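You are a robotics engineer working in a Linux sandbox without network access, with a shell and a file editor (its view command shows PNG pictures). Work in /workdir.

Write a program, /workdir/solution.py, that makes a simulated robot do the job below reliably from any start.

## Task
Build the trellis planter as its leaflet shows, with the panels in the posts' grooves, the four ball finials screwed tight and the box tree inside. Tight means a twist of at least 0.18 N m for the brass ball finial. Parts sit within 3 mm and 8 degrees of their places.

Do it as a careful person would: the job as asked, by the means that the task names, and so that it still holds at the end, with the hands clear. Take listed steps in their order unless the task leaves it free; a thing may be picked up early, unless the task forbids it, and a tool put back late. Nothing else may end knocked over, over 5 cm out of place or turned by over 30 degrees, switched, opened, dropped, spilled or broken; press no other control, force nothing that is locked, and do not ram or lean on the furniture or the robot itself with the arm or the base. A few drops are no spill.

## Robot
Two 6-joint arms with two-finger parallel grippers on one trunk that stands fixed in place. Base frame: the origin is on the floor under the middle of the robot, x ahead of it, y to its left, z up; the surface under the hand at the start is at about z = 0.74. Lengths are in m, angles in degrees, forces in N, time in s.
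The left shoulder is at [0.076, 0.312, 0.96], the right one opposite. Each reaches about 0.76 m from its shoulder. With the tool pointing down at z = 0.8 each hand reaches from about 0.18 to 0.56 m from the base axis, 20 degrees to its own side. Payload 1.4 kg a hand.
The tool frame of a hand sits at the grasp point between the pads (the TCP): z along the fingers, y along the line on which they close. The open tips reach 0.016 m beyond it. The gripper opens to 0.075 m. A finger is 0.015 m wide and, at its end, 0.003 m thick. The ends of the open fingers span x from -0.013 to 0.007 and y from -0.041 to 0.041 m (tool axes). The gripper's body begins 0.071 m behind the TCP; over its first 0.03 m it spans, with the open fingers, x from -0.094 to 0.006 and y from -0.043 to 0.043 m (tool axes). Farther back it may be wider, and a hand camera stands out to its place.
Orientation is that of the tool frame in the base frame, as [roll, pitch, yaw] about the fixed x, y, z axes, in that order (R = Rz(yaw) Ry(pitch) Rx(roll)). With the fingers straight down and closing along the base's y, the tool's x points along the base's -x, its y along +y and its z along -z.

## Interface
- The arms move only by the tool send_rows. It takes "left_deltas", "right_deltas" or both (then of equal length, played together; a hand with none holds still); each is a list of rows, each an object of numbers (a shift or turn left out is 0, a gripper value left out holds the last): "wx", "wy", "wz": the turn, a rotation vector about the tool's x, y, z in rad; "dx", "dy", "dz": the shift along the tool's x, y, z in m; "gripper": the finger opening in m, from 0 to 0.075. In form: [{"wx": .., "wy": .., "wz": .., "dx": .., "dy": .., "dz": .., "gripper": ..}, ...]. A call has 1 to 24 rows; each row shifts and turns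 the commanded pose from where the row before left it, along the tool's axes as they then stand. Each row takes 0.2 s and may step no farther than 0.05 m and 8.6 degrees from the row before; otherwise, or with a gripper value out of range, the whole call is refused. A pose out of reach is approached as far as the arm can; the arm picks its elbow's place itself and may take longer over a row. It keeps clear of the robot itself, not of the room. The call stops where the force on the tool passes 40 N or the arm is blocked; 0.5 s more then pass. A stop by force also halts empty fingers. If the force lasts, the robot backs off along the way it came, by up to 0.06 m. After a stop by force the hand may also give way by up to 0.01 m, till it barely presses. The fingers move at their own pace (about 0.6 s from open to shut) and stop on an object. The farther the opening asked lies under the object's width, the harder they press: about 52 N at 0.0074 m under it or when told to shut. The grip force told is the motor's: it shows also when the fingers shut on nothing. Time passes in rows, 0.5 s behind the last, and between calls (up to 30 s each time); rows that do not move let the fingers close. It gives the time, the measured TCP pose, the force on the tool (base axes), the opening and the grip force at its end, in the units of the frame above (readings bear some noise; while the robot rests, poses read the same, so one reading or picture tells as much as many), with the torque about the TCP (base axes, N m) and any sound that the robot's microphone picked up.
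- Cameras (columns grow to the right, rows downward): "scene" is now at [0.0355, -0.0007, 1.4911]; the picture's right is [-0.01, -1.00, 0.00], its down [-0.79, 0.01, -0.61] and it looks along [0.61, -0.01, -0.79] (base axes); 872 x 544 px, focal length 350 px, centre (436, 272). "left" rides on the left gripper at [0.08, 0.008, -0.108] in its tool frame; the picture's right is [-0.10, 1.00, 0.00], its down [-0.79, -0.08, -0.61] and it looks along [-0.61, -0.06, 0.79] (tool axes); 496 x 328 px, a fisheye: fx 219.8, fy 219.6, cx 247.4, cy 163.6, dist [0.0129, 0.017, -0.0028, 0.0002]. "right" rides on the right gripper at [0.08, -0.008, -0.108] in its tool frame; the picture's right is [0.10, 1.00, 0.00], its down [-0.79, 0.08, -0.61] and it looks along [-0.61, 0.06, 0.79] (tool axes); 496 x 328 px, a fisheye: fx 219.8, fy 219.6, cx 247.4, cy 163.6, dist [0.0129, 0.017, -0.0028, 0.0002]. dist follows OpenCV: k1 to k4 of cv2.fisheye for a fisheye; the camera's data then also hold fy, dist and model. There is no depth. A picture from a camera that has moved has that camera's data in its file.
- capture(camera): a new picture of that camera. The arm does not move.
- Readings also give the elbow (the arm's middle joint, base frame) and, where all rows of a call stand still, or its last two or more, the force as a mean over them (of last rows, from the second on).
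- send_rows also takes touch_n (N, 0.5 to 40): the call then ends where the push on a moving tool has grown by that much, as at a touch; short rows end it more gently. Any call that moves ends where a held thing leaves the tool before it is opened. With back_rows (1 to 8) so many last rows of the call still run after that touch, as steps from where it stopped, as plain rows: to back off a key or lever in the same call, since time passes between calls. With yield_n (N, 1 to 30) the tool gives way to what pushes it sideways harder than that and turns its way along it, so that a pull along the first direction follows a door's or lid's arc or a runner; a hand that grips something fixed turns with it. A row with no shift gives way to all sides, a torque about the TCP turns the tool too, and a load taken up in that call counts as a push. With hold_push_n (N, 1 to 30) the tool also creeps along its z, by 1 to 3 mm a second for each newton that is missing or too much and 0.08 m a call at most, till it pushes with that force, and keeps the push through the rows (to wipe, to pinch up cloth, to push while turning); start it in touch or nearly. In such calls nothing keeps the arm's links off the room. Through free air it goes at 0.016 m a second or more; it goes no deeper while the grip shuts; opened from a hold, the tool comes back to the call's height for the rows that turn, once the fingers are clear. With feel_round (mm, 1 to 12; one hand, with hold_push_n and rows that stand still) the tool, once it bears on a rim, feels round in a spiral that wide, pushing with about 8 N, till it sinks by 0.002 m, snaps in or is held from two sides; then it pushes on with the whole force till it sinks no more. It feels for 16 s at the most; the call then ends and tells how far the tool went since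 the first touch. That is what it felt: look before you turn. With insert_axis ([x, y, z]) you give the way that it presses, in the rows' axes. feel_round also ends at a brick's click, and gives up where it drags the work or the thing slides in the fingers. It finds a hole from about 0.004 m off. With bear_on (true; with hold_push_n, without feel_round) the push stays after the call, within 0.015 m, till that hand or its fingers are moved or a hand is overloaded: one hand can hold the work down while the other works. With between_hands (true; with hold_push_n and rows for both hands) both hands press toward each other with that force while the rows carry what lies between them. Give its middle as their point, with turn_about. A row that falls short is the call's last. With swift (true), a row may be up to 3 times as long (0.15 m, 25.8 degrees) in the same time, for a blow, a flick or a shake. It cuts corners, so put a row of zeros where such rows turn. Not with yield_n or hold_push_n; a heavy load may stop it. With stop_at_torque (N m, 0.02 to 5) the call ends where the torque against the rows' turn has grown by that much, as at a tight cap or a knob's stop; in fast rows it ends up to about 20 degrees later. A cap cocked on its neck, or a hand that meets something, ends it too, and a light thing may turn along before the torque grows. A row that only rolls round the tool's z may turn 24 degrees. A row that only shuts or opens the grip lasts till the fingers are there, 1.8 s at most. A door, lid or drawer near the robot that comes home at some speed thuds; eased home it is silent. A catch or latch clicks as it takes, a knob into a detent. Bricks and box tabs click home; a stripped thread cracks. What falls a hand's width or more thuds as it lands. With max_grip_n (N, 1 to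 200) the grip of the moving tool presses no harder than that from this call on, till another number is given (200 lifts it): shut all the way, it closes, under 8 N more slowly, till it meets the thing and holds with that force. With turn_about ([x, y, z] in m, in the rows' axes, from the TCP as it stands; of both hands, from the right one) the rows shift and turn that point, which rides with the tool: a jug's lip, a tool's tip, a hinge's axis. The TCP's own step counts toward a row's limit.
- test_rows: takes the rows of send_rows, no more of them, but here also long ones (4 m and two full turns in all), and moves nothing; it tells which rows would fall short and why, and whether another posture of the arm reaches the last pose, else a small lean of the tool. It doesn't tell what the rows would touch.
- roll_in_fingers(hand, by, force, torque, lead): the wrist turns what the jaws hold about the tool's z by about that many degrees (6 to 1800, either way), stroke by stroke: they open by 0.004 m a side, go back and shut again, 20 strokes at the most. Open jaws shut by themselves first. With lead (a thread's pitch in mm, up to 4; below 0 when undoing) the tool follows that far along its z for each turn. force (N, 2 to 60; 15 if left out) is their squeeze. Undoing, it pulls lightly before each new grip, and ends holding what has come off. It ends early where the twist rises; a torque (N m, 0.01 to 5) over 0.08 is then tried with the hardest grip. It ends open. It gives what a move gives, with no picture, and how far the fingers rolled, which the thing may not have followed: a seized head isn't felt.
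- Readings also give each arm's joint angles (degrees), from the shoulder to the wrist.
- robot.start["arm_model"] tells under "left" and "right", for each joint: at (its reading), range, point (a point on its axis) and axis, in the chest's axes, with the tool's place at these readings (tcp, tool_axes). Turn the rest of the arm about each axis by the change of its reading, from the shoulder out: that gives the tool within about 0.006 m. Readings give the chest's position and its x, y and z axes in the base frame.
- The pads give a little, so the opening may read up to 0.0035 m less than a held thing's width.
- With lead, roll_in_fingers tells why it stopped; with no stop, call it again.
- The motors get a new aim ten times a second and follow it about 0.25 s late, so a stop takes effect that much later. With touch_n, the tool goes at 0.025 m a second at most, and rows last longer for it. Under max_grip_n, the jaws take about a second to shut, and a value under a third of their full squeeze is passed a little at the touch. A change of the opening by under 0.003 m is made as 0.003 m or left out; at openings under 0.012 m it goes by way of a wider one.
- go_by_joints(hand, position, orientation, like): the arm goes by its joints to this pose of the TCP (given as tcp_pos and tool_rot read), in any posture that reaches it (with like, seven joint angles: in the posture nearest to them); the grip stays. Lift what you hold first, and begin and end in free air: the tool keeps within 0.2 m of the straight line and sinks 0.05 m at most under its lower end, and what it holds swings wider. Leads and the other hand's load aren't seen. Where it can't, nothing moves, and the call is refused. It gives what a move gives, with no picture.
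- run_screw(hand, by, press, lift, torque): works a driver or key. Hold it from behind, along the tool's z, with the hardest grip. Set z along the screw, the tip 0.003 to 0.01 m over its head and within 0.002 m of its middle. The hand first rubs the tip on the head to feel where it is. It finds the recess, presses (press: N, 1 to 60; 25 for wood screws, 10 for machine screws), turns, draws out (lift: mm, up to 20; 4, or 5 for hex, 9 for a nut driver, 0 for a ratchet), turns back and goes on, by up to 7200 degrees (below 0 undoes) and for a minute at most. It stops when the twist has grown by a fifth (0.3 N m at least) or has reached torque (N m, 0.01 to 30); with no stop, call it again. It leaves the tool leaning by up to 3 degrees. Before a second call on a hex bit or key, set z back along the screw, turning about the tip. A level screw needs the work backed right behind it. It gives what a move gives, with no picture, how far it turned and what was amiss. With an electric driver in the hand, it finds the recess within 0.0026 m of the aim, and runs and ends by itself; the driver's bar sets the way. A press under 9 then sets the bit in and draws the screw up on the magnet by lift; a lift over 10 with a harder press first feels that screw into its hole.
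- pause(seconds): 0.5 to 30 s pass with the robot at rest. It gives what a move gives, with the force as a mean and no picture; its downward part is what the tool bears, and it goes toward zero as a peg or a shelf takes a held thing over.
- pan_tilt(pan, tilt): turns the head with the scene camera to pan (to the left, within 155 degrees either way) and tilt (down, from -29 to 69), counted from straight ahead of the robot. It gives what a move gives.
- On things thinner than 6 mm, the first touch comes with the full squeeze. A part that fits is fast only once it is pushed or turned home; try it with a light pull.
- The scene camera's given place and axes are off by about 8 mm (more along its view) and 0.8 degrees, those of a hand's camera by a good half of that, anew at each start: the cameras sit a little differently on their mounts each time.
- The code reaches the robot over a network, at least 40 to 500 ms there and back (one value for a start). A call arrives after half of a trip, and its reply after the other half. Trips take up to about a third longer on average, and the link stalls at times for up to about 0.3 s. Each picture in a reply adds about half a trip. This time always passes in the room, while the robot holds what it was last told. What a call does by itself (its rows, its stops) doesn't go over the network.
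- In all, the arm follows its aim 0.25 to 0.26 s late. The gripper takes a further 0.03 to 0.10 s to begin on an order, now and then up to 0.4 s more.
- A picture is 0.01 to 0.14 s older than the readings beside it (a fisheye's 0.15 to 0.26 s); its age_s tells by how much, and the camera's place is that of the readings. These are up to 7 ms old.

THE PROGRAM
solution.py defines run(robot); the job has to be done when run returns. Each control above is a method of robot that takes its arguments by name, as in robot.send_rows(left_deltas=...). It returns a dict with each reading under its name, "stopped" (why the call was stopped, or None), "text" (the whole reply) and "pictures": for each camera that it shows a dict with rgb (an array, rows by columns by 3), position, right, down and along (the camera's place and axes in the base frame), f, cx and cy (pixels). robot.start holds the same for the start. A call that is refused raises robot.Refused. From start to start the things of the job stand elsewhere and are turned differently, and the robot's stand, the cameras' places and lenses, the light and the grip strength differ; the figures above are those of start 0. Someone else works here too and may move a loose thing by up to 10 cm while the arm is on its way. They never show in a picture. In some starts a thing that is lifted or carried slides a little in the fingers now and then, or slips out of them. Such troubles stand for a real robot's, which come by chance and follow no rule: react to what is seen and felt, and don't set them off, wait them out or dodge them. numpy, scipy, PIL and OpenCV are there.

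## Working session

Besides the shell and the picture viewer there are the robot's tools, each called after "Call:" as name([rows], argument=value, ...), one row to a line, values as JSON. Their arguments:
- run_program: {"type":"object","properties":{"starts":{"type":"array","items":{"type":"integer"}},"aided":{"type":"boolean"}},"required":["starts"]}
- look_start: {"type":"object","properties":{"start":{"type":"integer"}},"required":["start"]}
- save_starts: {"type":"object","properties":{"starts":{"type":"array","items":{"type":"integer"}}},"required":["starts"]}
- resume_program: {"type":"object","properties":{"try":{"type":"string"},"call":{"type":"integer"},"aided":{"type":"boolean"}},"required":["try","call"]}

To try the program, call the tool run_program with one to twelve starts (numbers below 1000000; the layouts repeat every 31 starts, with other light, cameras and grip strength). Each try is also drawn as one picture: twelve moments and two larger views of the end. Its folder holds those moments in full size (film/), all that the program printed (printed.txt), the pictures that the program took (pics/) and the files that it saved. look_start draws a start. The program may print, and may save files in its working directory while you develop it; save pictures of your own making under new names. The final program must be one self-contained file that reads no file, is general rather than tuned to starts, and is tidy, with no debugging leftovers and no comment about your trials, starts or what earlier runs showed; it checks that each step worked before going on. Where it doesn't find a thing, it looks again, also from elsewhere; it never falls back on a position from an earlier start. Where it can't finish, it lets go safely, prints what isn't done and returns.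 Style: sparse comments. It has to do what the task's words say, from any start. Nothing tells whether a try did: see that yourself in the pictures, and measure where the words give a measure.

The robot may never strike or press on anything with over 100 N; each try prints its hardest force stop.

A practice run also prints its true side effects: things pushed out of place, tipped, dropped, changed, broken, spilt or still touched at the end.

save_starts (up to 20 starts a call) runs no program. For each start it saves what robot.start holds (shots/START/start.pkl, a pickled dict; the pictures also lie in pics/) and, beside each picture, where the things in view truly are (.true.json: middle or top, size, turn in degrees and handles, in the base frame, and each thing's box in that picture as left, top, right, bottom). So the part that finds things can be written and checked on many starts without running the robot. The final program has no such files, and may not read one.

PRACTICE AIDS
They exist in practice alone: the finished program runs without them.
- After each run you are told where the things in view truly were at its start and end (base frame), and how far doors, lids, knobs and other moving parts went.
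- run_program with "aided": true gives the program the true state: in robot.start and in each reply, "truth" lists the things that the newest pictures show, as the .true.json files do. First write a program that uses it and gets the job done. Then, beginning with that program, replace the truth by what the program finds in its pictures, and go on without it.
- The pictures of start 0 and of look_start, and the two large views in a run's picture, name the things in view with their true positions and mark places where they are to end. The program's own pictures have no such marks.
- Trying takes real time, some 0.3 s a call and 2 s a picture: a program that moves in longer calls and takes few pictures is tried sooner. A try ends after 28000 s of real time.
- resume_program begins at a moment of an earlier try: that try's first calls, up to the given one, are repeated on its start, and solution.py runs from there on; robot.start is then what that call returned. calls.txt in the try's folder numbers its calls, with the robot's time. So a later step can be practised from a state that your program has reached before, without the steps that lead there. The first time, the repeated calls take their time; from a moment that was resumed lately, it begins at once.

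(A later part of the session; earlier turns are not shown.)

```bash
cd /workdir && for s in 80 81 82 83; do echo "######## $s"; grep -E "^(==|DROP|FOUND|STAND_UP|TROUBLE|RETAKEN|way)" runs/033_start$s/log.txt | cut -c1-190 | sed -e 's/ real [0-9]*//' | grep -v "regroup" ; done
```

```text
######## 80
== prepare/4 call 0 t 0
== slide_base/4 call 18 t 24
== fetch_post/4 call 133 t 275
way left post [350.0 302.7 748.0 | 0.0 0.0 -100.9] tool [349.4 299.8 826.5 | -180.0 10.0 -100.9]
== slide_in/4 call 146 t 309
DROP post 0.03
TROUBLE slide_in/4 the post slipped out of the fingers call 152
== seek/4 call 158 t 332
FOUND post rack [351.0 304.6 748.1 | 0.1 0.1 -101.0] tilt 0 mine [0.351 0.305 0.791] TRUE [0.353, 0.303, 0.791] yaw -101.0 tilt 0
== fetch_post/4 call 171 t 370
way left post [408.0 293.4 748.1 | 0.1 -0.1 -11.1] tool [405.1 293.9 826.3 | 179.9 15.1 168.9]
== slide_in/4 call 182 t 406
DROP post 0.03
TROUBLE slide_in/4 the post slipped out of the fingers call 188
== seek/4 call 194 t 428
FOUND post rack [407.6 293.7 748.0 | -0.0 -0.1 -11.1] tilt 0 mine [0.408 0.294 0.791] TRUE [0.41, 0.292, 0.791] yaw -11.0 tilt 0
== fetch_post/4 call 207 t 464
way left post [464.7 282.4 748.1 | -0.1 -0.0 78.8] tool [461.7 283.0 826.3 | 180.0 15.1 168.8]
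== slide_in/4 call 218 t 498
DROP post 0.09
TROUBLE slide_in/4 the post slipped out of the fingers call 224
== seek/4 call 229 t 519
FOUND post rack [463.8 282.5 748.0 | -0.1 0.0 78.6] tilt 0 mine [0.464 0.283 0.791] TRUE [0.467, 0.281, 0.791] yaw 79.0 tilt 0
== fetch_post/4 call 242 t 557
way left post [520.7 271.2 748.2 | 0.0 0.1 169.1] tool [517.8 271.9 826.4 | -180.0 15.1 169.1]
== slide_in/4 call 253 t 592
== fetch_post/5 call 275 t 640
way left post [350.3 305.0 747.6 | -0.0 -0.0 -101.2] tool [349.8 302.3 825.6 | 180.0 20.0 -101.2]
== slide_in/5 call 286 t 665
== fetch_post/6 call 303 t 707
way left post [407.5 294.1 747.8 | 0.0 0.0 -11.1] tool [404.7 294.6 826.3 | 180.0 10.0 168.9]
== slide_in/6 call 315 t 734
== fetch_post/7 call 331 t 773
way left post [464.6 283.0 748.0 | 0.0 -0.0 78.8] tool [461.7 283.5 826.4 | 180.0 10.0 168.8]
== slide_in/7 call 343 t 799
== fetch_rim/8 call 359 t 839
way right rim [475.5 -175.0 757.0 | -0.0 -0.0 -1.3] tool [418.0 -173.7 774.0 | -180.0 -0.0 -91.3]
== slide_in/8 call 371 t 869
DROP rim 0.03
TROUBLE slide_in/8 the rim slipped out of the fingers call 377
== seek/8 call 384 t 896
FOUND rim None [473.6 -178.8 757.0 | 0.0 0.0 -1.5] tilt 0 mine [ 0.474 -0.179  0.762] TRUE [0.479, -0.175, 0.762] yaw -91.0 tilt 0
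== fetch_rim/8 call 396 t 930
way right rim [473.6 -178.8 757.0 | 0.0 0.0 -1.5] tool [416.0 -180.1 773.8 | -180.0 10.0 -91.5]
== slide_in/8 call 407 t 956
== fetch_finial/9 call 420 t 985
way right finial [328.0 -271.4 740.0 | 0.0 0.0 0.0] tool [323.6 -271.9 764.5 | 180.0 15.0 -173.9]
== thread_on/9 call 431 t 1011
DROP finial 0.09
TROUBLE thread_on/9 the finial slipped out of the fingers call 437
== seek/9 call 443 t 1034
FOUND finial None [328.9 -275.0 740.0 | 0.0 0.0 -0.0] tilt 0 mine [ 0.329 -0.275  0.756] TRUE [0.335, -0.272, 0.756] yaw -79.0 tilt 0
== fetch_finial/9 call 460 t 1085
way right finial [403.8 -307.3 740.0 | 0.0 0.0 0.0] tool [399.4 -307.3 764.5 | 180.0 15.0 178.8]
== thread_on/9 call 471 t 1121
== fetch_tree/10 call 483 t 1148
way right tree [610.6 -219.2 740.0 | 0.0 0.0 -6.0] tool [606.1 -219.9 903.1 | 180.0 40.0 -171.7]
== centre_in/10 call 494 t 1171
DROP tree 0.06
TROUBLE centre_in/10 the tree slipped out of the fingers call 500
== seek/10 call 505 t 1193
FOUND tree None [607.2 -220.5 740.0 | 0.0 0.0 -6.0] tilt 0 mine [ 0.607 -0.221  0.838] TRUE [0.613, -0.216, 0.838] yaw -76.0 tilt 0
== fetch_tree/10 call 523 t 1240
way right tree [607.2 -220.5 740.0 | 0.0 0.0 -6.0] tool [603.4 -223.0 903.1 | -180.0 40.0 -146.7]
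== centre_in/10 call 533 t 1261
== fetch_panel/11 call 552 t 1314
TROUBLE fetch_panel/11 neither hand can get at it call 552
== fetch_panel/11 call 557 t 1326
TROUBLE fetch_panel/11 neither hand can get at it call 557
== seek/11 call 561 t 1334
FOUND panel None [365.5 379.6 818.0 | 28.9 73.2 104.8] tilt 75 mine [0.376 0.419 0.829] TRUE [0.377, 0.43, 0.792] yaw -101.0 tilt 0
== fetch_panel/11 call 573 t 1367
TROUBLE fetch_panel/11 neither hand can get at it call 573
== seek/11 call 579 t 1382
FOUND panel None [452.7 416.5 752.0 | 12.8 1.6 -99.9] tilt 13 mine [0.443 0.417 0.793] TRUE [0.434, 0.419, 0.792] yaw -101.0 tilt 0
== seek/11 call 591 t 1414
FOUND panel None [371.1 396.4 794.4 | -21.3 72.8 59.5] tilt 74 mine [0.377 0.437 0.806] TRUE [0.377, 0.43, 0.792] yaw -101.0 tilt 0
== fetch_panel/11 call 615 t 1478
TROUBLE fetch_panel/11 neither hand can get at it call 615
== seek/11 call 621 t 1493
FOUND panel None [432.2 419.1 837.7 | -173.5 2.4 -99.6] tilt 173 mine [0.437 0.42  0.796] TRUE [0.434, 0.419, 0.792] yaw -101.0 tilt 0
== seek/11 call 633 t 1524
FOUND panel None [489.7 405.7 752.0 | -0.3 -0.1 78.6] tilt 0 mine [0.489 0.406 0.794] TRUE [0.491, 0.408, 0.792] yaw -101.0 tilt 0
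== seek/11 call 648 t 1567
FOUND panel None [394.7 439.5 784.3 | -26.4 40.8 64.9] tilt 47 mine [0.388 0.47  0.813] TRUE [0.377, 0.43, 0.792] yaw -101.0 tilt 0
== fetch_panel/11 call 661 t 1605
TROUBLE fetch_panel/11 neither hand can get at it call 661
== seek/11 call 667 t 1619
FOUND panel None [487.8 406.2 839.2 | -175.8 -0.3 -101.5] tilt 176 mine [0.491 0.405 0.797] TRUE [0.491, 0.408, 0.792] yaw -101.0 tilt 0
== seek/11 call 679 t 1650
FOUND panel rack [433.3 418.0 750.2 | 0.2 0.2 -101.3] tilt 0 mine [0.433 0.418 0.793] TRUE [0.434, 0.419, 0.792] yaw -101.0 tilt 0
== seek/11 call 703 t 1720
FOUND panel None [555.5 358.1 796.1 | -69.0 64.7 15.0] tilt 81 mine [0.558 0.4   0.803] TRUE [0.548, 0.397, 0.792] yaw -101.0 tilt 0
== seek/11 call 757 t 1874
FOUND panel rack [547.2 393.9 750.4 | 0.5 0.2 -101.3] tilt 1 mine [0.547 0.394 0.793] TRUE [0.548, 0.397, 0.792] yaw -101.0 tilt 0
== fetch_panel/11 call 770 t 1910
TROUBLE fetch_panel/11 neither hand can get at it call 770
== seek/11 call 777 t 1928
FOUND panel None [441.9 416.5 753.6 | -6.9 -0.6 79.1] tilt 7 mine [0.437 0.417 0.796] TRUE [0.434, 0.419, 0.792] yaw -101.0 tilt 0
== seek/11 call 789 t 1958
FOUND panel None [366.4 386.1 813.0 | -24.6 -89.3 -77.2] tilt 89 mine [0.375 0.428 0.814] TRUE [0.377, 0.43, 0.792] yaw -101.0 tilt 0
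== seek/11 call 802 t 1995
FOUND panel rack [490.0 406.3 750.1 | 0.4 0.2 -101.2] tilt 0 mine [0.49  0.406 0.793] TRUE [0.491, 0.408, 0.792] yaw -101.0 tilt 0
== fetch_panel/11 call 817 t 2036
TROUBLE fetch_panel/11 neither hand can get at it call 817
== seek/11 call 823 t 2052
FOUND panel None [445.7 418.7 749.1 | -7.1 -1.0 79.2] tilt 7 mine [0.44  0.419 0.791] TRUE [0.434, 0.419, 0.792] yaw -101.0 tilt 0
== seek/11 call 845 t 2112
FOUND panel None [377.9 428.0 754.2 | -1.5 0.3 78.4] tilt 2 mine [0.377 0.428 0.797] TRUE [0.377, 0.43, 0.792] yaw -101.0 tilt 0
== fetch_panel/11 call 869 t 2185
TROUBLE fetch_panel/11 neither hand can get at it call 869
== seek/11 call 874 t 2198
FOUND panel None [433.3 417.8 837.6 | 179.4 -0.0 78.5] tilt 179 mine [0.434 0.418 0.795] TRUE [0.434, 0.419, 0.792] yaw -101.0 tilt 0
== seek/11 call 886 t 2230
TROUBLE seek/11 index -1 is out of bounds for axis 0 with size 0 call 910
######## 81
== prepare/4 call 0 t 0
== slide_base/4 call 16 t 20
== fetch_post/4 call 85 t 181
way left post [381.3 193.5 748.0 | 0.0 0.0 -83.6] tool [380.9 196.4 826.4 | 180.0 10.0 96.4]
== slide_in/4 call 97 t 211
DROP post 0.06
TROUBLE slide_in/4 the post slipped out of the fingers call 103
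== seek/4 call 109 t 236
FOUND post None [380.7 192.5 756.0 | 15.4 14.7 -80.7] tilt 21 mine [0.371 0.18  0.796] TRUE [0.37, 0.181, 0.796] yaw -81.0 tilt 21
== fetch_post/4 call 124 t 282
way left post [438.2 198.9 748.2 | -0.0 -0.0 7.1] tool [435.2 198.5 826.4 | -180.0 15.0 -172.9]
== slide_in/4 call 137 t 327
DROP post 0.03
TROUBLE slide_in/4 the post slipped out of the fingers call 143
== seek/4 call 149 t 352
FOUND post None [380.2 193.5 757.1 | 15.4 14.5 -80.2] tilt 21 mine [0.371 0.181 0.797] TRUE [0.37, 0.181, 0.796] yaw -81.0 tilt 21
== seek/4 call 176 t 445
FOUND post rack [435.8 199.9 748.3 | -0.1 -0.0 6.9] tilt 0 mine [0.436 0.2   0.791] TRUE [0.438, 0.199, 0.791] yaw 6.0 tilt 0
== fetch_post/4 call 191 t 498
way left post [493.6 206.7 748.4 | 0.0 0.1 96.9] tool [493.3 209.7 826.6 | -180.0 15.1 96.9]
== slide_in/4 call 202 t 534
DROP post 0.03
TROUBLE slide_in/4 the post slipped out of the fingers call 208
== seek/4 call 214 t 560
FOUND post None [378.9 193.3 756.9 | 15.6 14.2 -79.6] tilt 21 mine [0.369 0.181 0.797] TRUE [0.37, 0.181, 0.796] yaw -81.0 tilt 21
== seek/4 call 229 t 606
FOUND post rack [493.0 207.8 748.2 | -0.1 0.1 97.1] tilt 0 mine [0.493 0.208 0.791] TRUE [0.494, 0.205, 0.791] yaw 97.0 tilt 0
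== fetch_post/4 call 245 t 662
way left post [550.8 215.0 748.3 | 0.1 -0.0 -173.2] tool [548.1 214.7 826.0 | -179.9 25.0 -173.1]
== slide_in/4 call 255 t 695
== fetch_post/5 call 271 t 735
way right post [378.9 193.3 756.9 | 15.6 14.2 -79.6] tool [358.7 170.9 829.4 | 164.3 24.8 -176.3]
== slide_in/5 call 285 t 771
== fetch_post/6 call 301 t 811
way left post [435.5 202.3 748.2 | -0.2 -0.0 6.7] tool [432.5 202.1 826.7 | -179.8 10.0 -173.2]
== slide_in/6 call 315 t 847
== fetch_post/7 call 331 t 888
way left post [492.8 210.0 747.9 | -0.1 0.0 97.2] tool [492.4 212.9 826.4 | 179.9 10.0 97.2]
== slide_in/7 call 343 t 915
== fetch_rim/8 call 359 t 956
way right rim [425.8 -190.0 757.0 | -0.0 -0.0 -6.6] tool [419.2 -247.2 774.0 | -180.0 0.0 173.4]
== slide_in/8 call 372 t 989
DROP rim 0
TROUBLE slide_in/8 the rim slipped out of the fingers call 378
== seek/8 call 385 t 1016
FOUND rim None [429.0 -188.5 757.0 | 0.0 0.0 83.6] tilt 0 mine [ 0.429 -0.189  0.762] TRUE [0.427, -0.191, 0.762] yaw -97.0 tilt 0
== fetch_rim/8 call 398 t 1056
way right rim [429.0 -188.5 757.0 | 0.0 0.0 83.6] tool [371.8 -182.2 774.0 | -180.0 0.0 -96.4]
== slide_in/8 call 410 t 1088
== fetch_finial/9 call 423 t 1119
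way right finial [294.5 -273.5 740.0 | 0.0 0.0 0.0] tool [291.5 -273.8 765.5 | -180.0 0.0 -173.5]
== thread_on/9 call 433 t 1143
DROP finial 0.09
TROUBLE thread_on/9 the finial slipped out of the fingers call 439
== seek/9 call 445 t 1168
FOUND finial None [294.9 -273.3 740.0 | 0.0 0.0 -0.0] tilt 0 mine [ 0.295 -0.273  0.756] TRUE [0.293, -0.273, 0.756] yaw -100.0 tilt 0
== fetch_finial/9 call 461 t 1220
way right finial [404.2 -337.0 740.0 | 0.0 0.0 0.0] tool [400.4 -334.7 764.5 | -180.0 15.0 148.9]
== thread_on/9 call 472 t 1258
== fetch_tree/10 call 484 t 1288
way right tree [620.2 -239.2 740.0 | 0.0 0.0 -6.0] tool [615.6 -239.7 903.1 | 180.0 40.0 -173.8]
== centre_in/10 call 495 t 1313
DROP tree 0.1
TROUBLE centre_in/10 the tree slipped out of the fingers call 501
== seek/10 call 507 t 1340
FOUND tree None [617.3 -239.2 740.0 | 0.0 0.0 -5.9] tilt 0 mine [ 0.617 -0.239  0.838] TRUE [0.614, -0.243, 0.838] yaw -77.0 tilt 0
== fetch_tree/10 call 519 t 1375
way right tree [617.3 -239.2 740.0 | 0.0 0.0 -5.9] tool [612.7 -239.7 903.1 | -180.0 40.0 -173.8]
== centre_in/10 call 529 t 1398
== fetch_panel/11 call 552 t 1463
TROUBLE fetch_panel/11 neither hand can get at it call 552
== fetch_panel/11 call 557 t 1476
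TROUBLE fetch_panel/11 neither hand can get at it call 557
== seek/11 call 561 t 1484
FOUND panel rack [361.7 324.5 750.6 | 0.2 0.1 -82.7] tilt 0 mine [0.362 0.324 0.793] TRUE [0.364, 0.321, 0.792] yaw -83.0 tilt 0
== fetch_panel/11 call 588 t 1562
TROUBLE fetch_panel/11 neither hand can get at it call 588
== seek/11 call 594 t 1579
FOUND panel rack [420.2 331.0 750.5 | 0.4 0.1 -82.9] tilt 0 mine [0.42  0.331 0.793] TRUE [0.422, 0.328, 0.792] yaw -83.0 tilt 0
== fetch_panel/11 call 607 t 1615
TROUBLE fetch_panel/11 neither hand can get at it call 607
== seek/11 call 613 t 1634
FOUND panel None [485.2 337.5 752.5 | 5.9 -0.6 -83.2] tilt 6 mine [0.481 0.337 0.795] TRUE [0.48, 0.335, 0.792] yaw -83.0 tilt 0
== fetch_panel/11 call 636 t 1702
TROUBLE fetch_panel/11 neither hand can get at it call 636
== seek/11 call 642 t 1720
FOUND panel None [567.9 343.4 751.4 | 20.7 -2.0 -84.2] tilt 21 mine [0.553 0.343 0.791] TRUE [0.537, 0.341, 0.792] yaw -83.0 tilt 0
== seek/11 call 664 t 1784
FOUND panel None [485.5 337.7 750.6 | -5.4 1.0 96.8] tilt 6 mine [0.481 0.338 0.793] TRUE [0.48, 0.335, 0.792] yaw -83.0 tilt 0
== fetch_panel/11 call 679 t 1825
TROUBLE fetch_panel/11 neither hand can get at it call 679
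== seek/11 call 685 t 1840
FOUND panel None [527.5 367.8 787.5 | -16.3 -50.6 64.4] tilt 53 mine [0.503 0.344 0.813] TRUE [0.48, 0.335, 0.792] yaw -83.0 tilt 0
== seek/11 call 697 t 1871
FOUND panel None [469.7 352.8 803.5 | 86.3 32.0 72.9] tilt 87 mine [0.511 0.342 0.806] TRUE [0.537, 0.341, 0.792] yaw -83.0 tilt 0
== seek/11 call 710 t 1912
FOUND panel None [590.9 336.0 783.2 | -47.3 9.7 87.4] tilt 48 mine [0.56  0.342 0.812] TRUE [0.537, 0.341, 0.792] yaw -83.0 tilt 0
== fetch_panel/11 call 733 t 1976
TROUBLE fetch_panel/11 neither hand can get at it call 733
== seek/11 call 739 t 1992
FOUND panel None [533.7 345.3 837.0 | -170.8 0.2 -82.6] tilt 171 mine [0.54  0.346 0.795] TRUE [0.537, 0.341, 0.792] yaw -83.0 tilt 0
== seek/11 call 750 t 2024
FOUND panel None [482.2 341.2 755.2 | 5.0 1.7 -81.8] tilt 5 mine [0.479 0.339 0.797] TRUE [0.48, 0.335, 0.792] yaw -83.0 tilt 0
== seek/11 call 778 t 2108
FOUND panel None [470.8 320.8 783.7 | 45.4 -11.2 -91.2] tilt 46 mine [0.441 0.327 0.813] TRUE [0.422, 0.328, 0.792] yaw -83.0 tilt 0
== seek/11 call 799 t 2168
TROUBLE seek/11 the panel is not to be found call 878
== seek/11 call 885 t 2410
FOUND panel None [502.6 299.2 793.7 | 75.8 -61.4 -156.6] tilt 83 mine [0.495 0.341 0.799] TRUE [0.48, 0.335, 0.792] yaw -83.0 tilt 0
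== seek/11 call 898 t 2443
FOUND panel None [530.2 344.8 842.8 | 160.1 4.8 93.2] tilt 160 mine [0.545 0.342 0.803] TRUE [0.537, 0.341, 0.792] yaw -83.0 tilt 0
== seek/11 call 911 t 2479
FOUND panel None [448.5 293.1 800.8 | 69.8 -50.9 -147.4] tilt 77 mine [0.437 0.333 0.81 ] TRUE [0.422, 0.328, 0.792] yaw -83.0 tilt 0
######## 82
== prepare/4 call 0 t 0
== slide_base/4 call 16 t 18
== fetch_post/4 call 113 t 222
way left post [390.3 217.9 748.0 | 0.0 0.0 -61.0] tool [388.9 220.5 826.5 | 180.0 10.0 119.0]
== slide_in/4 call 126 t 256
DROP post 0.06
TROUBLE slide_in/4 the post slipped out of the fingers call 132
== seek/4 call 138 t 280
FOUND post None [384.9 218.1 748.0 | 0.0 0.0 -60.2] tilt 0 mine [0.385 0.218 0.791] TRUE [0.398, 0.21, 0.791] yaw -62.0 tilt 0
== fetch_post/4 call 151 t 316
way left post [432.9 247.5 748.1 | -0.2 -0.0 29.8] tool [431.4 250.0 825.9 | 180.0 25.2 119.8]
== slide_in/4 call 162 t 351
DROP post 0.09
TROUBLE slide_in/4 the post slipped out of the fingers call 168
== seek/4 call 173 t 372
FOUND post rack [380.3 220.3 748.1 | 0.0 -0.1 -60.7] tilt 0 mine [0.38  0.22  0.791] TRUE [0.398, 0.21, 0.791] yaw -62.0 tilt 0
== seek/4 call 197 t 446
FOUND post rack [431.3 248.8 748.1 | -0.1 -0.0 29.7] tilt 0 mine [0.431 0.249 0.791] TRUE [0.448, 0.238, 0.791] yaw 28.0 tilt 0
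== fetch_post/4 call 212 t 495
way left post [482.0 277.5 748.2 | 0.0 0.2 119.8] tool [479.4 276.4 826.2 | -179.8 20.0 -150.2]
== slide_in/4 call 223 t 529
DROP post 0.09
TROUBLE slide_in/4 the post slipped out of the fingers call 229
== seek/4 call 234 t 549
FOUND post rack [482.0 278.4 748.1 | 0.0 0.2 119.8] tilt 0 mine [0.482 0.279 0.791] TRUE [0.499, 0.265, 0.791] yaw 117.0 tilt 0
== fetch_post/4 call 247 t 584
way left post [532.8 307.4 748.1 | 0.2 -0.0 -150.4] tool [531.3 310.1 826.3 | -180.0 15.2 119.7]
== slide_in/4 call 258 t 617
== fetch_post/5 call 281 t 668
way left post [381.1 220.2 748.1 | 0.0 -0.1 -60.0] tool [379.5 222.9 826.6 | 180.0 10.1 120.0]
== slide_in/5 call 293 t 694
== fetch_post/6 call 309 t 729
way left post [430.4 248.7 748.1 | -0.1 0.0 29.7] tool [428.8 251.4 826.6 | -180.0 10.1 119.7]
== slide_in/6 call 321 t 755
== fetch_post/7 call 338 t 794
way left post [480.9 277.2 748.1 | -0.0 0.1 118.0] tool [478.3 275.9 826.1 | -179.9 20.0 -152.0]
== slide_in/7 call 351 t 823
TROUBLE slide_in/7 the post slipped out of the fingers call 353
== seek/7 call 358 t 836
FOUND post None [597.9 272.9 760.0 | 175.5 -89.7 178.8] tilt 90 mine [0.555 0.277 0.76 ] TRUE [0.572, 0.263, 0.76] yaw 83.0 tilt 90
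== fetch_post/7 call 371 t 870
STAND_UP post
way left post [597.9 272.9 760.0 | 175.5 -89.7 178.8] tool [574.1 275.2 763.1 | 180.0 35.0 174.3]
== set_down/7 call 382 t 900
== seek/7 call 392 t 924
FOUND post None [494.9 162.4 752.6 | 89.8 -0.8 9.8] tilt 90 mine [0.502 0.12  0.753] TRUE [0.515, 0.108, 0.752] yaw 8.0 tilt 90
== fetch_post/7 call 409 t 974
STAND_UP post
way left post [494.9 162.4 752.6 | 89.8 -0.8 9.8] tool [496.9 150.4 755.9 | 179.0 35.0 99.2]
== set_down/7 call 422 t 1016
== fetch_rim/7 call 433 t 1044
way right rim [448.1 -173.3 757.0 | -0.0 0.0 2.0] tool [390.6 -175.3 774.0 | 180.0 -0.0 -88.0]
== slide_in/7 call 445 t 1072
DROP rim 0.06
TROUBLE slide_in/7 the rim slipped out of the fingers call 451
== seek/7 call 457 t 1097
FOUND rim None [450.0 -171.3 757.0 | 0.0 0.0 1.8] tilt 0 mine [ 0.45  -0.171  0.762] TRUE [0.456, -0.182, 0.762] yaw -90.0 tilt 0
== fetch_rim/7 call 469 t 1131
way right rim [450.0 -171.3 757.0 | 0.0 0.0 1.8] tool [449.0 -228.8 773.8 | -180.0 10.0 -178.2]
== slide_in/7 call 480 t 1159
== fetch_finial/8 call 494 t 1190
way right finial [372.2 -288.0 740.0 | 0.0 0.0 0.0] tool [368.3 -290.0 764.5 | -180.0 15.0 -152.8]
TROUBLE fetch_finial/8 the finial is not where it was call 498
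== fetch_finial/8 call 505 t 1216
way right finial [335.0 -205.0 740.0 | 0.0 0.0 0.0] tool [331.8 -208.1 764.5 | -180.0 15.0 -135.9]
== thread_on/8 call 515 t 1239
DROP finial 0.09
TROUBLE thread_on/8 the finial slipped out of the fingers call 521
== seek/8 call 527 t 1262
FOUND finial None [334.7 -207.1 740.0 | 0.0 0.0 1.0] tilt 0 mine [ 0.335 -0.207  0.756] TRUE [0.34, -0.212, 0.756] yaw -118.0 tilt 0
== fetch_finial/8 call 545 t 1318
way right finial [418.9 -298.0 740.0 | 0.0 0.0 0.0] tool [414.9 -299.9 764.5 | -180.0 15.0 -154.7]
== thread_on/8 call 559 t 1367
== fetch_tree/9 call 571 t 1396
way right tree [610.1 -176.1 740.0 | 0.0 0.0 -8.0] tool [605.6 -177.2 903.1 | 180.0 40.0 -167.3]
== centre_in/9 call 582 t 1418
DROP tree 0.1
TROUBLE centre_in/9 the tree slipped out of the fingers call 588
== seek/9 call 594 t 1443
FOUND tree None [607.0 -176.6 740.0 | 0.0 0.0 -8.0] tilt 0 mine [ 0.607 -0.177  0.838] TRUE [0.611, -0.191, 0.838] yaw -91.0 tilt 0
== fetch_tree/9 call 609 t 1487
way right tree [607.0 -176.6 740.0 | 0.0 0.0 -8.0] tool [602.5 -177.6 903.1 | -180.0 40.0 -167.3]
== centre_in/9 call 620 t 1511
== fetch_panel/10 call 639 t 1557
TROUBLE fetch_panel/10 neither hand can get at it call 639
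== fetch_panel/10 call 644 t 1569
TROUBLE fetch_panel/10 neither hand can get at it call 644
== seek/10 call 648 t 1576
TROUBLE seek/10 the panel is not to be found call 742
== seek/10 call 747 t 1852
TROUBLE seek/10 the panel is not to be found call 830
== seek/10 call 837 t 2101
FOUND panel rack [314.8 335.5 750.5 | 0.2 0.1 -60.4] tilt 0 mine [0.315 0.335 0.793] TRUE [0.336, 0.325, 0.792] yaw -62.0 tilt 0
== fetch_panel/10 call 908 t 2304
TROUBLE fetch_panel/10 neither hand can get at it call 908
== seek/10 call 914 t 2319
FOUND panel rack [365.5 363.9 750.6 | 0.3 0.1 -60.1] tilt 0 mine [0.365 0.364 0.793] TRUE [0.387, 0.352, 0.792] yaw -62.0 tilt 0
== fetch_panel/10 call 957 t 2435
TROUBLE fetch_panel/10 neither hand can get at it call 957
== seek/10 call 963 t 2451
FOUND panel None [424.1 395.3 752.3 | 5.8 -0.5 -60.4] tilt 6 mine [0.42  0.394 0.795] TRUE [0.438, 0.38, 0.792] yaw -62.0 tilt 0
######## 83
== prepare/4 call 0 t 0
== slide_base/4 call 16 t 14
== fetch_post/4 call 132 t 236
way left post [328.7 234.7 748.0 | -0.0 0.0 -72.4] tool [327.8 237.5 826.5 | -180.0 10.0 107.6]
== slide_in/4 call 144 t 261
DROP post 0.06
TROUBLE slide_in/4 the post slipped out of the fingers call 150
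== seek/4 call 156 t 281
FOUND post rack [323.1 232.8 748.4 | 0.0 -0.0 -71.5] tilt 0 mine [0.323 0.233 0.791] TRUE [0.328, 0.224, 0.791] yaw -73.0 tilt 0
== fetch_post/4 call 173 t 328
way left post [378.4 251.2 748.5 | -0.1 0.0 18.8] tool [377.4 254.0 826.7 | -180.0 15.1 108.8]
== slide_in/4 call 184 t 358
DROP post 0
TROUBLE slide_in/4 the post slipped out of the fingers call 190
== seek/4 call 197 t 381
FOUND post rack [375.4 252.8 748.2 | -0.1 -0.0 18.9] tilt 0 mine [0.375 0.253 0.791] TRUE [0.383, 0.241, 0.791] yaw 17.0 tilt 0
== fetch_post/4 call 210 t 412
way left post [430.6 271.6 748.2 | -0.0 0.0 108.9] tool [429.7 274.2 826.0 | 180.0 25.0 108.9]
== slide_in/4 call 221 t 443
DROP post 0.09
TROUBLE slide_in/4 the post slipped out of the fingers call 227
== seek/4 call 232 t 462
FOUND post rack [429.6 272.7 748.1 | -0.0 0.0 108.8] tilt 0 mine [0.43  0.273 0.791] TRUE [0.44, 0.258, 0.791] yaw 106.0 tilt 0
== fetch_post/4 call 245 t 494
way left post [484.8 291.6 748.2 | -0.0 -0.0 -161.2] tool [482.2 290.6 826.1 | 180.0 20.0 -161.2]
== slide_in/4 call 256 t 522
== fetch_post/5 call 274 t 558
way left post [319.2 234.9 748.2 | 0.0 -0.1 -70.5] tool [318.2 237.7 826.7 | 180.0 10.1 109.5]
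== slide_in/5 call 286 t 582
== fetch_post/6 call 302 t 614
way left post [373.6 253.9 748.3 | -0.1 -0.0 19.0] tool [372.5 256.8 826.7 | 180.0 10.1 109.0]
== slide_in/6 call 316 t 640
== fetch_post/7 call 332 t 673
way left post [429.3 272.9 748.2 | 0.0 -0.0 108.9] tool [428.4 275.5 826.2 | -180.0 20.0 108.9]
== slide_in/7 call 344 t 695
== fetch_rim/8 call 360 t 728
way right rim [456.3 -176.1 757.0 | -0.0 -0.0 3.7] tool [460.0 -233.5 774.0 | -180.0 0.0 -176.3]
== slide_in/8 call 373 t 756
DROP rim 0.06
TROUBLE slide_in/8 the rim slipped out of the fingers call 379
== seek/8 call 386 t 778
FOUND rim None [457.0 -176.1 757.0 | 0.0 0.0 4.1] tilt 0 mine [ 0.457 -0.176  0.762] TRUE [0.446, -0.191, 0.762] yaw -89.0 tilt 0
== fetch_rim/8 call 401 t 817
way right rim [457.0 -176.1 757.0 | 0.0 0.0 4.1] tool [455.7 -233.9 773.0 | -180.0 20.0 -175.9]
== slide_in/8 call 411 t 838
== fetch_finial/9 call 424 t 865
way right finial [321.1 -249.4 740.0 | 0.0 0.0 0.0] tool [316.7 -250.2 764.5 | -180.0 15.0 -169.0]
== thread_on/9 call 434 t 884
DROP finial 0
TROUBLE thread_on/9 the finial slipped out of the fingers call 440
== seek/9 call 447 t 906
FOUND finial None [322.7 -249.4 740.0 | 0.0 0.0 -0.0] tilt 0 mine [ 0.323 -0.249  0.756] TRUE [0.31, -0.258, 0.756] yaw -125.0 tilt 0
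== fetch_finial/9 call 463 t 950
way right finial [368.2 -312.9 740.0 | 0.0 0.0 0.0] tool [363.7 -312.7 764.5 | 180.0 15.0 177.6]
== thread_on/9 call 474 t 981
== fetch_tree/10 call 493 t 1023
way right tree [637.2 -232.6 740.0 | 0.0 0.0 -6.0] tool [632.6 -233.2 903.1 | 180.0 40.0 -173.3]
== centre_in/10 call 504 t 1043
DROP tree 0.02
TROUBLE centre_in/10 the tree slipped out of the fingers call 510
== seek/10 call 515 t 1062
TROUBLE seek/10 the tree is not to be found call 576
== seek/10 call 581 t 1214
TROUBLE seek/10 the tree is not to be found call 652
== seek/10 call 657 t 1397
TROUBLE seek/10 the tree is not to be found call 730
== fetch_panel/10 call 735 t 1586
TROUBLE fetch_panel/10 neither hand can get at it call 735
== fetch_panel/10 call 739 t 1592
TROUBLE fetch_panel/10 neither hand can get at it call 739
== seek/10 call 743 t 1599
FOUND panel rack [277.0 360.5 750.6 | 0.1 0.1 -70.7] tilt 0 mine [0.277 0.36  0.793] TRUE [0.291, 0.349, 0.792] yaw -74.0 tilt 0
== fetch_panel/10 call 756 t 1630
TROUBLE fetch_panel/10 neither hand can get at it call 756
== seek/10 call 762 t 1646
FOUND panel rack [331.8 379.3 750.6 | 0.1 0.1 -70.7] tilt 0 mine [0.332 0.379 0.793] TRUE [0.347, 0.366, 0.792] yaw -74.0 tilt 0
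== fetch_panel/10 call 774 t 1675
TROUBLE fetch_panel/10 neither hand can get at it call 774
== seek/10 call 780 t 1688
FOUND panel None [395.3 400.3 753.8 | 6.6 0.0 -70.9] tilt 7 mine [0.391 0.399 0.796] TRUE [0.402, 0.382, 0.792] yaw -74.0 tilt 0
== fetch_panel/10 call 793 t 1716
TROUBLE fetch_panel/10 neither hand can get at it call 793
== seek/10 call 798 t 1727
FOUND panel None [461.2 378.4 796.2 | 99.7 -75.8 -171.4] tilt 92 mine [0.448 0.419 0.794] TRUE [0.458, 0.399, 0.792] yaw -74.0 tilt 0
== seek/10 call 811 t 1757
FOUND panel None [388.0 404.3 755.4 | 3.1 3.8 -70.0] tilt 5 mine [0.387 0.401 0.798] TRUE [0.402, 0.382, 0.792] yaw -74.0 tilt 0
== fetch_panel/10 call 826 t 1793
TROUBLE fetch_panel/10 neither hand can get at it call 826
== seek/10 call 832 t 1807
FOUND panel None [413.7 390.3 767.0 | -29.1 18.3 75.1] tilt 34 mine [0.397 0.407 0.802] TRUE [0.402, 0.382, 0.792] yaw -74.0 tilt 0
== seek/10 call 845 t 1834
FOUND panel None [445.3 419.1 752.5 | -2.8 -0.2 109.3] tilt 3 mine [0.443 0.418 0.795] TRUE [0.458, 0.399, 0.792] yaw -74.0 tilt 0
== seek/10 call 869 t 1892
TROUBLE seek/10 index -1 is out of bounds for axis 0 with size 0 call 886
```

```bash
cd /workdir && for s in 84 85 86 87 88 89 90 91; do echo "######## $s"; grep -E "^(==|DROP|FOUND|STAND_UP|TROUBLE|RETAKEN)" runs/033_start$s/log.txt | sed -n '1,/== fetch_panel/p' | cut -c1-170 | sed -e 's/ real [0-9]*//' | grep -vE "regroup|slipped out|== slide_in|== prepare|== slide_base|== fetch_post|== thread_on|== centre_in|FOUND post rack" | awk '/^== seek/{s=$0;next} /^DROP/{printf "%s; ",$0;next} {print (s?s " | ":"") $0; s=""}' ; done
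```

```text
######## 84
DROP post 0.09; DROP post 0.03; DROP post 0.03; == seek/4 call 212 t 439 | == fetch_rim/8 call 335 t 707
DROP rim 0.09; == seek/8 call 360 t 754 | FOUND rim None [388.6 -242.5 757.0 | 0.0 0.0 166.9] tilt 0 mine [ 0.389 -0.243  0.762] TRUE [0.389, -0.233, 0.762] yaw -102.0 tilt 0
== fetch_rim/8 call 373 t 785
== fetch_finial/9 call 398 t 839
DROP finial 0; == seek/9 call 421 t 882 | FOUND finial None [521.1 -366.1 740.0 | 0.0 0.0 -0.0] tilt 0 mine [ 0.521 -0.366  0.756] TRUE [0.525, -0.353, 0.756] yaw -105.0 tilt 0
== fetch_finial/9 call 434 t 916
== fetch_tree/10 call 467 t 1000
DROP tree 0.06; == seek/10 call 490 t 1041 | FOUND tree None [602.8 -194.5 740.0 | 0.0 0.0 1.9] tilt 0 mine [ 0.603 -0.194  0.838] TRUE [0.604, -0.182, 0.838] yaw -91.0 tilt 0
== fetch_tree/10 call 501 t 1068
== fetch_panel/11 call 530 t 1128
######## 85
DROP post 0.09; DROP post 0.09; == seek/4 call 146 t 270 | FOUND post None [411.8 272.6 759.0 | -89.7 -4.1 -74.7] tilt 90 mine [0.453 0.284 0.759] TRUE [0.45, 0.287, 0.76] yaw -74.0 tilt 90
STAND_UP post
DROP post 0.06; == seek/4 call 182 t 353 | FOUND post None [442.2 264.9 755.4 | 15.8 -15.2 65.6] tilt 22 mine [0.448 0.25  0.795] TRUE [0.449, 0.247, 0.794] yaw 68.0 tilt 14
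== seek/4 call 195 t 385 | FOUND post None [413.6 273.7 757.2 | -88.6 -8.7 -75.1] tilt 89 mine [0.455 0.285 0.758] TRUE [0.45, 0.287, 0.76] yaw -74.0 tilt 90
STAND_UP post
== set_down/7 call 307 t 626
== seek/7 call 318 t 650 | FOUND post None [519.3 93.8 751.8 | 90.0 -0.5 -28.3] tilt 90 mine [0.499 0.056 0.752] TRUE [0.498, 0.06, 0.752] yaw -28.0 tilt 90
STAND_UP post
== set_down/7 call 352 t 746
== seek/7 call 363 t 770 | FOUND post None [302.8 -442.6 740.0 | 0.0 0.0 -0.6] tilt 0 mine [ 0.303 -0.443  0.783] TRUE [0.312, -0.437, 0.783] yaw 0.0 tilt 0
== fetch_rim/8 call 420 t 893
DROP rim 0.09; == seek/8 call 445 t 938 | FOUND rim None [459.8 -185.3 757.0 | 0.0 0.0 8.1] tilt 0 mine [ 0.46  -0.185  0.762] TRUE [0.461, -0.182, 0.762] yaw -81.0 tilt 0
== fetch_rim/8 call 457 t 964
== fetch_finial/9 call 480 t 1008
DROP finial 0.06; == seek/9 call 503 t 1050 | FOUND finial None [391.7 -366.5 740.0 | 0.0 0.0 -0.0] tilt 0 mine [ 0.392 -0.366  0.756] TRUE [0.397, -0.362, 0.756] yaw -122.0 tilt 0
== fetch_finial/9 call 516 t 1082
TROUBLE thread_on/9 the finial does not go on call 626
TROUBLE thread_on/9 the finial does not go on call 738
TROUBLE thread_on/9 the finial does not go on call 844
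== set_down/9 call 850 t 1890
== fetch_tree/9 call 859 t 1910
DROP tree 0.02; == seek/9 call 882 t 1951 | FOUND tree None [627.1 -242.9 740.0 | 0.0 0.0 -8.9] tilt 0 mine [ 0.627 -0.243  0.838] TRUE [0.63, -0.237, 0.838] yaw -95.0 tilt 0
== fetch_tree/9 call 893 t 1976
TROUBLE centre_in/9 the tree does not come to the middle call 961
TROUBLE centre_in/9 a pose is out of reach call 1016
TROUBLE centre_in/9 a pose is out of reach call 1052
== set_down/9 call 1060 t 2321
== seek/9 call 1071 t 2348 | FOUND tree None [509.6 -405.5 766.2 | -54.1 -74.6 94.4] tilt 81 mine [ 0.435 -0.467  0.781] TRUE [0.443, -0.462, 0.78] yaw 128.0 tilt 82
== fetch_tree/9 call 1084 t 2378
STAND_UP tree
== set_down/9 call 1096 t 2402
== fetch_panel/9 call 1108 t 2433
######## 86
DROP post 0.03; DROP post 0.06; DROP post 0; == seek/4 call 238 t 580 | == fetch_rim/8 call 383 t 948
DROP rim 0; == seek/8 call 409 t 1006 | FOUND rim None [419.5 -186.7 757.0 | 0.0 0.0 -106.7] tilt 0 mine [ 0.419 -0.187  0.762] TRUE [0.419, -0.187, 0.762] yaw -107.0 tilt 0
== fetch_rim/8 call 422 t 1042
== fetch_finial/9 call 447 t 1103
DROP finial 0.09; == seek/9 call 469 t 1151 | FOUND finial None [377.1 -348.4 740.0 | 0.0 0.0 0.0] tilt 0 mine [ 0.377 -0.348  0.756] TRUE [0.375, -0.349, 0.756] yaw -108.0 tilt 0
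== fetch_finial/9 call 482 t 1188
== fetch_tree/10 call 518 t 1294
DROP tree 0.1; == seek/10 call 541 t 1345 | FOUND tree None [642.5 -236.1 740.0 | 0.0 0.0 -6.1] tilt 0 mine [ 0.642 -0.236  0.838] TRUE [0.644, -0.238, 0.838] yaw -93.0 tilt 0
== fetch_tree/10 call 588 t 1477
== fetch_panel/11 call 638 t 1609
######## 87
DROP post 0.09; == seek/4 call 121 t 246 | FOUND post None [242.5 212.3 752.8 | -84.4 -1.7 -82.1] tilt 84 mine [0.285 0.218 0.757] TRUE [0.284, 0.217, 0.757] yaw -8.0 tilt 96
DROP post 0.09; == seek/4 call 160 t 354 | FOUND post None [241.5 212.7 752.2 | -84.6 -2.0 -82.1] tilt 85 mine [0.284 0.219 0.756] TRUE [0.284, 0.217, 0.757] yaw -8.0 tilt 96
== seek/4 call 175 t 399 | STAND_UP post
== set_down/4 call 206 t 501
== seek/4 call 216 t 525 | FOUND post None [507.6 122.8 751.8 | 76.0 89.2 -24.3] tilt 90 mine [0.5   0.08  0.752] TRUE [0.496, 0.074, 0.752] yaw -11.0 tilt 90
STAND_UP post
TROUBLE fetch_post/4 the post is not where it was call 238
== seek/4 call 246 t 612 | FOUND post None [481.3 -47.7 752.8 | -90.3 -1.3 -10.5] tilt 90 mine [ 0.489 -0.005  0.753] TRUE [0.485, -0.01, 0.752] yaw -11.0 tilt 90
DROP post 0; == seek/4 call 285 t 721 | FOUND post None [494.9 36.6 751.9 | -95.5 89.0 164.1] tilt 90 mine [ 0.487 -0.006  0.752] TRUE [0.485, -0.01, 0.752] yaw -11.0 tilt 90
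== seek/4 call 302 t 774 | STAND_UP post
== set_down/7 call 425 t 1076
== seek/7 call 436 t 1104 | FOUND post None [499.7 80.6 740.0 | 0.0 0.0 179.7] tilt 0 mine [0.5   0.081 0.783] TRUE [0.498, 0.076, 0.783] yaw -91.0 tilt 180
== fetch_rim/8 call 485 t 1235
DROP rim 0.09; == seek/8 call 513 t 1297 | FOUND rim None [460.0 -176.4 757.0 | 0.0 0.0 14.5] tilt 0 mine [ 0.46  -0.176  0.762] TRUE [0.455, -0.181, 0.762] yaw -77.0 tilt 0
== fetch_rim/8 call 528 t 1342
== fetch_finial/9 call 552 t 1399
DROP finial 0; == seek/9 call 575 t 1446 | FOUND finial None [341.1 -205.6 740.0 | 0.0 0.0 0.1] tilt 0 mine [ 0.341 -0.206  0.756] TRUE [0.334, -0.21, 0.756] yaw -76.0 tilt 0
== fetch_finial/9 call 590 t 1495
== fetch_tree/10 call 630 t 1608
DROP tree 0.1; == seek/10 call 654 t 1657 | FOUND tree None [544.1 -147.7 768.6 | 75.1 -43.8 -71.3] tilt 79 mine [ 0.449 -0.161  0.787] TRUE [0.444, -0.167, 0.787] yaw -72.0 tilt 80
== fetch_tree/10 call 667 t 1699
STAND_UP tree
TROUBLE fetch_tree/10 the fingers do not get round the tree call 676
== seek/10 call 683 t 1735 | FOUND tree None [543.3 -147.6 768.7 | 5.8 79.0 -165.4] tilt 79 mine [ 0.449 -0.162  0.787] TRUE [0.444, -0.167, 0.787] yaw -72.0 tilt 80
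== fetch_tree/10 call 695 t 1771
STAND_UP tree
== set_down/10 call 707 t 1800
== seek/10 call 719 t 1834 | FOUND tree None [299.7 -119.7 740.0 | 0.0 0.0 100.4] tilt 0 mine [ 0.3   -0.12   0.838] TRUE [0.297, -0.123, 0.838] yaw 74.0 tilt 0
== fetch_tree/10 call 734 t 1882
== fetch_panel/11 call 764 t 1954
######## 88
DROP post 0.06; DROP post 0.09; DROP post 0; == seek/4 call 169 t 401 | == fetch_rim/8 call 297 t 711
DROP rim 0.03; == seek/8 call 324 t 770 | FOUND rim None [438.0 -115.0 757.0 | 0.0 0.0 -8.3] tilt 0 mine [ 0.438 -0.115  0.762] TRUE [0.451, -0.112, 0.762] yaw -98.0 tilt 0
== fetch_rim/8 call 339 t 813
== fetch_finial/9 call 368 t 878
DROP finial 0.09; == seek/9 call 391 t 926 | FOUND finial None [345.1 -240.3 740.0 | 0.0 0.0 -0.0] tilt 0 mine [ 0.345 -0.24   0.756] TRUE [0.359, -0.235, 0.756] yaw -65.0 tilt 0
== fetch_finial/9 call 407 t 973
== fetch_tree/10 call 430 t 1034
DROP tree 0.06; == seek/10 call 452 t 1079 | FOUND tree None [597.0 -169.4 740.0 | 0.0 0.0 -5.7] tilt 0 mine [ 0.597 -0.169  0.838] TRUE [0.609, -0.165, 0.838] yaw -90.0 tilt 0
== fetch_tree/10 call 464 t 1114
== fetch_panel/11 call 509 t 1231
######## 89
TROUBLE slide_base/4 the base is not where it was call 42
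DROP post 0.06; == seek/4 call 122 t 207 | FOUND post None [393.6 217.0 752.9 | -24.2 -84.5 -179.3] tilt 85 mine [0.433 0.2   0.757] TRUE [0.429, 0.199, 0.757] yaw -113.0 tilt 96
STAND_UP post
== set_down/4 call 152 t 287
== seek/4 call 163 t 313 | FOUND post None [310.1 242.5 740.0 | 0.0 0.0 20.3] tilt 0 mine [0.31  0.243 0.783] TRUE [0.306, 0.243, 0.783] yaw 21.0 tilt 0
DROP post 0.06; == seek/4 call 204 t 411 | FOUND post None [310.3 241.3 740.0 | 0.0 0.0 20.8] tilt 0 mine [0.31  0.241 0.783] TRUE [0.306, 0.243, 0.783] yaw 21.0 tilt 0
DROP post 0.06; == seek/4 call 259 t 551 | FOUND post None [309.5 241.4 740.0 | 0.0 0.0 20.5] tilt 0 mine [0.31  0.241 0.783] TRUE [0.306, 0.243, 0.783] yaw 21.0 tilt 0
== seek/4 call 273 t 587 | == fetch_rim/8 call 406 t 876
DROP rim 0.03; == seek/8 call 433 t 925 | FOUND rim None [340.8 -148.9 757.0 | 0.0 0.0 -29.5] tilt 0 mine [ 0.341 -0.149  0.762] TRUE [0.343, -0.146, 0.762] yaw -119.0 tilt 0
== fetch_rim/8 call 445 t 955
== fetch_finial/9 call 468 t 999
DROP finial 0; == seek/9 call 492 t 1043 | FOUND finial None [368.8 -406.4 740.0 | 0.0 0.0 -0.2] tilt 0 mine [ 0.369 -0.406  0.756] TRUE [0.384, -0.399, 0.756] yaw -78.0 tilt 0
== fetch_finial/9 call 505 t 1073
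== fetch_tree/10 call 528 t 1132
DROP tree 0.1; == seek/10 call 554 t 1177 | FOUND tree None [621.8 -200.0 767.7 | 42.8 -78.2 3.5] tilt 81 mine [ 0.556 -0.27   0.782] TRUE [0.563, -0.262, 0.781] yaw -58.0 tilt 82
== fetch_tree/10 call 565 t 1200
STAND_UP tree
== set_down/10 call 575 t 1220
== seek/10 call 587 t 1249 | FOUND tree None [302.4 -320.1 740.0 | 0.0 0.0 91.7] tilt 0 mine [ 0.302 -0.32   0.838] TRUE [0.312, -0.317, 0.838] yaw 76.0 tilt 0
== fetch_tree/10 call 600 t 1282
== fetch_panel/11 call 637 t 1361
######## 90
DROP post 0.09; DROP post 0; DROP post 0; == seek/4 call 194 t 408 | == fetch_rim/8 call 319 t 696
DROP rim 0; == seek/8 call 347 t 753 | FOUND rim None [554.6 -191.6 757.0 | 0.0 0.0 5.7] tilt 0 mine [ 0.555 -0.192  0.762] TRUE [0.558, -0.194, 0.762] yaw -85.0 tilt 0
== fetch_rim/8 call 360 t 788
== fetch_finial/9 call 386 t 844
DROP finial 0; == seek/9 call 410 t 890 | FOUND finial None [348.7 -260.3 740.0 | 0.0 0.0 -0.0] tilt 0 mine [ 0.349 -0.26   0.756] TRUE [0.351, -0.262, 0.756] yaw -59.0 tilt 0
== fetch_finial/9 call 423 t 924
== fetch_tree/10 call 446 t 986
DROP tree 0.02; == seek/10 call 470 t 1033 | TROUBLE seek/10 the tree is not to be found call 521
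== seek/10 call 526 t 1175 | TROUBLE seek/10 the tree is not to be found call 564
== seek/10 call 569 t 1276 | TROUBLE seek/10 the tree is not to be found call 611
== seek/10 call 617 t 1407 | TROUBLE seek/10 the tree is not to be found call 664
== fetch_panel/10 call 669 t 1536
######## 91
DROP post 0.09; == seek/4 call 158 t 302 | FOUND post None [405.2 205.7 753.3 | 83.1 -5.2 72.7] tilt 83 mine [0.446 0.193 0.758] TRUE [0.439, 0.204, 0.758] yaw -156.0 tilt 96
DROP post 0; == seek/4 call 206 t 427 | FOUND post None [404.9 204.8 752.9 | 83.6 -5.0 72.6] tilt 84 mine [0.446 0.192 0.758] TRUE [0.439, 0.204, 0.758] yaw -156.0 tilt 96
== seek/4 call 221 t 469 | STAND_UP post
== set_down/4 call 249 t 552
== seek/4 call 259 t 576 | FOUND post None [300.9 238.2 740.0 | 0.0 0.0 80.4] tilt 0 mine [0.301 0.238 0.783] TRUE [0.292, 0.245, 0.783] yaw 82.0 tilt 0
DROP post 0.06; == seek/4 call 297 t 667 | FOUND post None [300.8 239.2 740.0 | 0.0 0.0 79.8] tilt 0 mine [0.301 0.239 0.783] TRUE [0.292, 0.245, 0.783] yaw 82.0 tilt 0
== seek/4 call 311 t 703 | FOUND post None [613.0 209.1 748.0 | 0.0 0.0 111.3] tilt 0 mine [0.613 0.209 0.791] TRUE [0.601, 0.229, 0.791] yaw 113.0 tilt 0
STAND_UP post
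== set_down/4 call 348 t 812
== seek/4 call 359 t 840 | FOUND post None [303.0 438.8 740.0 | 0.0 0.0 -79.7] tilt 0 mine [0.303 0.439 0.783] TRUE [0.286, 0.444, 0.783] yaw -78.0 tilt 0
STAND_UP post
== set_down/4 call 385 t 909
== seek/4 call 397 t 938 | FOUND post None [378.9 203.8 740.0 | 0.0 0.0 39.7] tilt 0 mine [0.379 0.204 0.783] TRUE [0.371, 0.214, 0.783] yaw 42.0 tilt 0
== fetch_rim/7 call 501 t 1168
DROP rim 0; == seek/7 call 529 t 1223 | FOUND rim None [451.3 -181.0 757.0 | 0.0 0.0 0.3] tilt 0 mine [ 0.451 -0.181  0.762] TRUE [0.458, -0.166, 0.762] yaw -87.0 tilt 0
== fetch_rim/7 call 542 t 1256
== fetch_finial/8 call 567 t 1313
DROP finial 0.03; == seek/8 call 590 t 1357 | FOUND finial None [334.5 -299.0 740.0 | 0.0 0.0 -0.0] tilt 0 mine [ 0.335 -0.299  0.756] TRUE [0.347, -0.287, 0.756] yaw -105.0 tilt 0
== fetch_finial/8 call 603 t 1392
TROUBLE thread_on/8 the finial does not go on call 715
TROUBLE thread_on/8 the finial does not go on call 821
TROUBLE thread_on/8 the finial does not go on call 927
== set_down/8 call 933 t 2198
== fetch_tree/8 call 942 t 2217
DROP tree 0.02; == seek/8 call 966 t 2261 | FOUND tree None [683.0 -171.4 740.0 | 0.0 0.0 -9.0] tilt 0 mine [ 0.683 -0.171  0.838] TRUE [0.688, -0.147, 0.838] yaw -75.0 tilt 0
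== fetch_tree/8 call 977 t 2287
== fetch_panel/9 call 1008 t 2352
```

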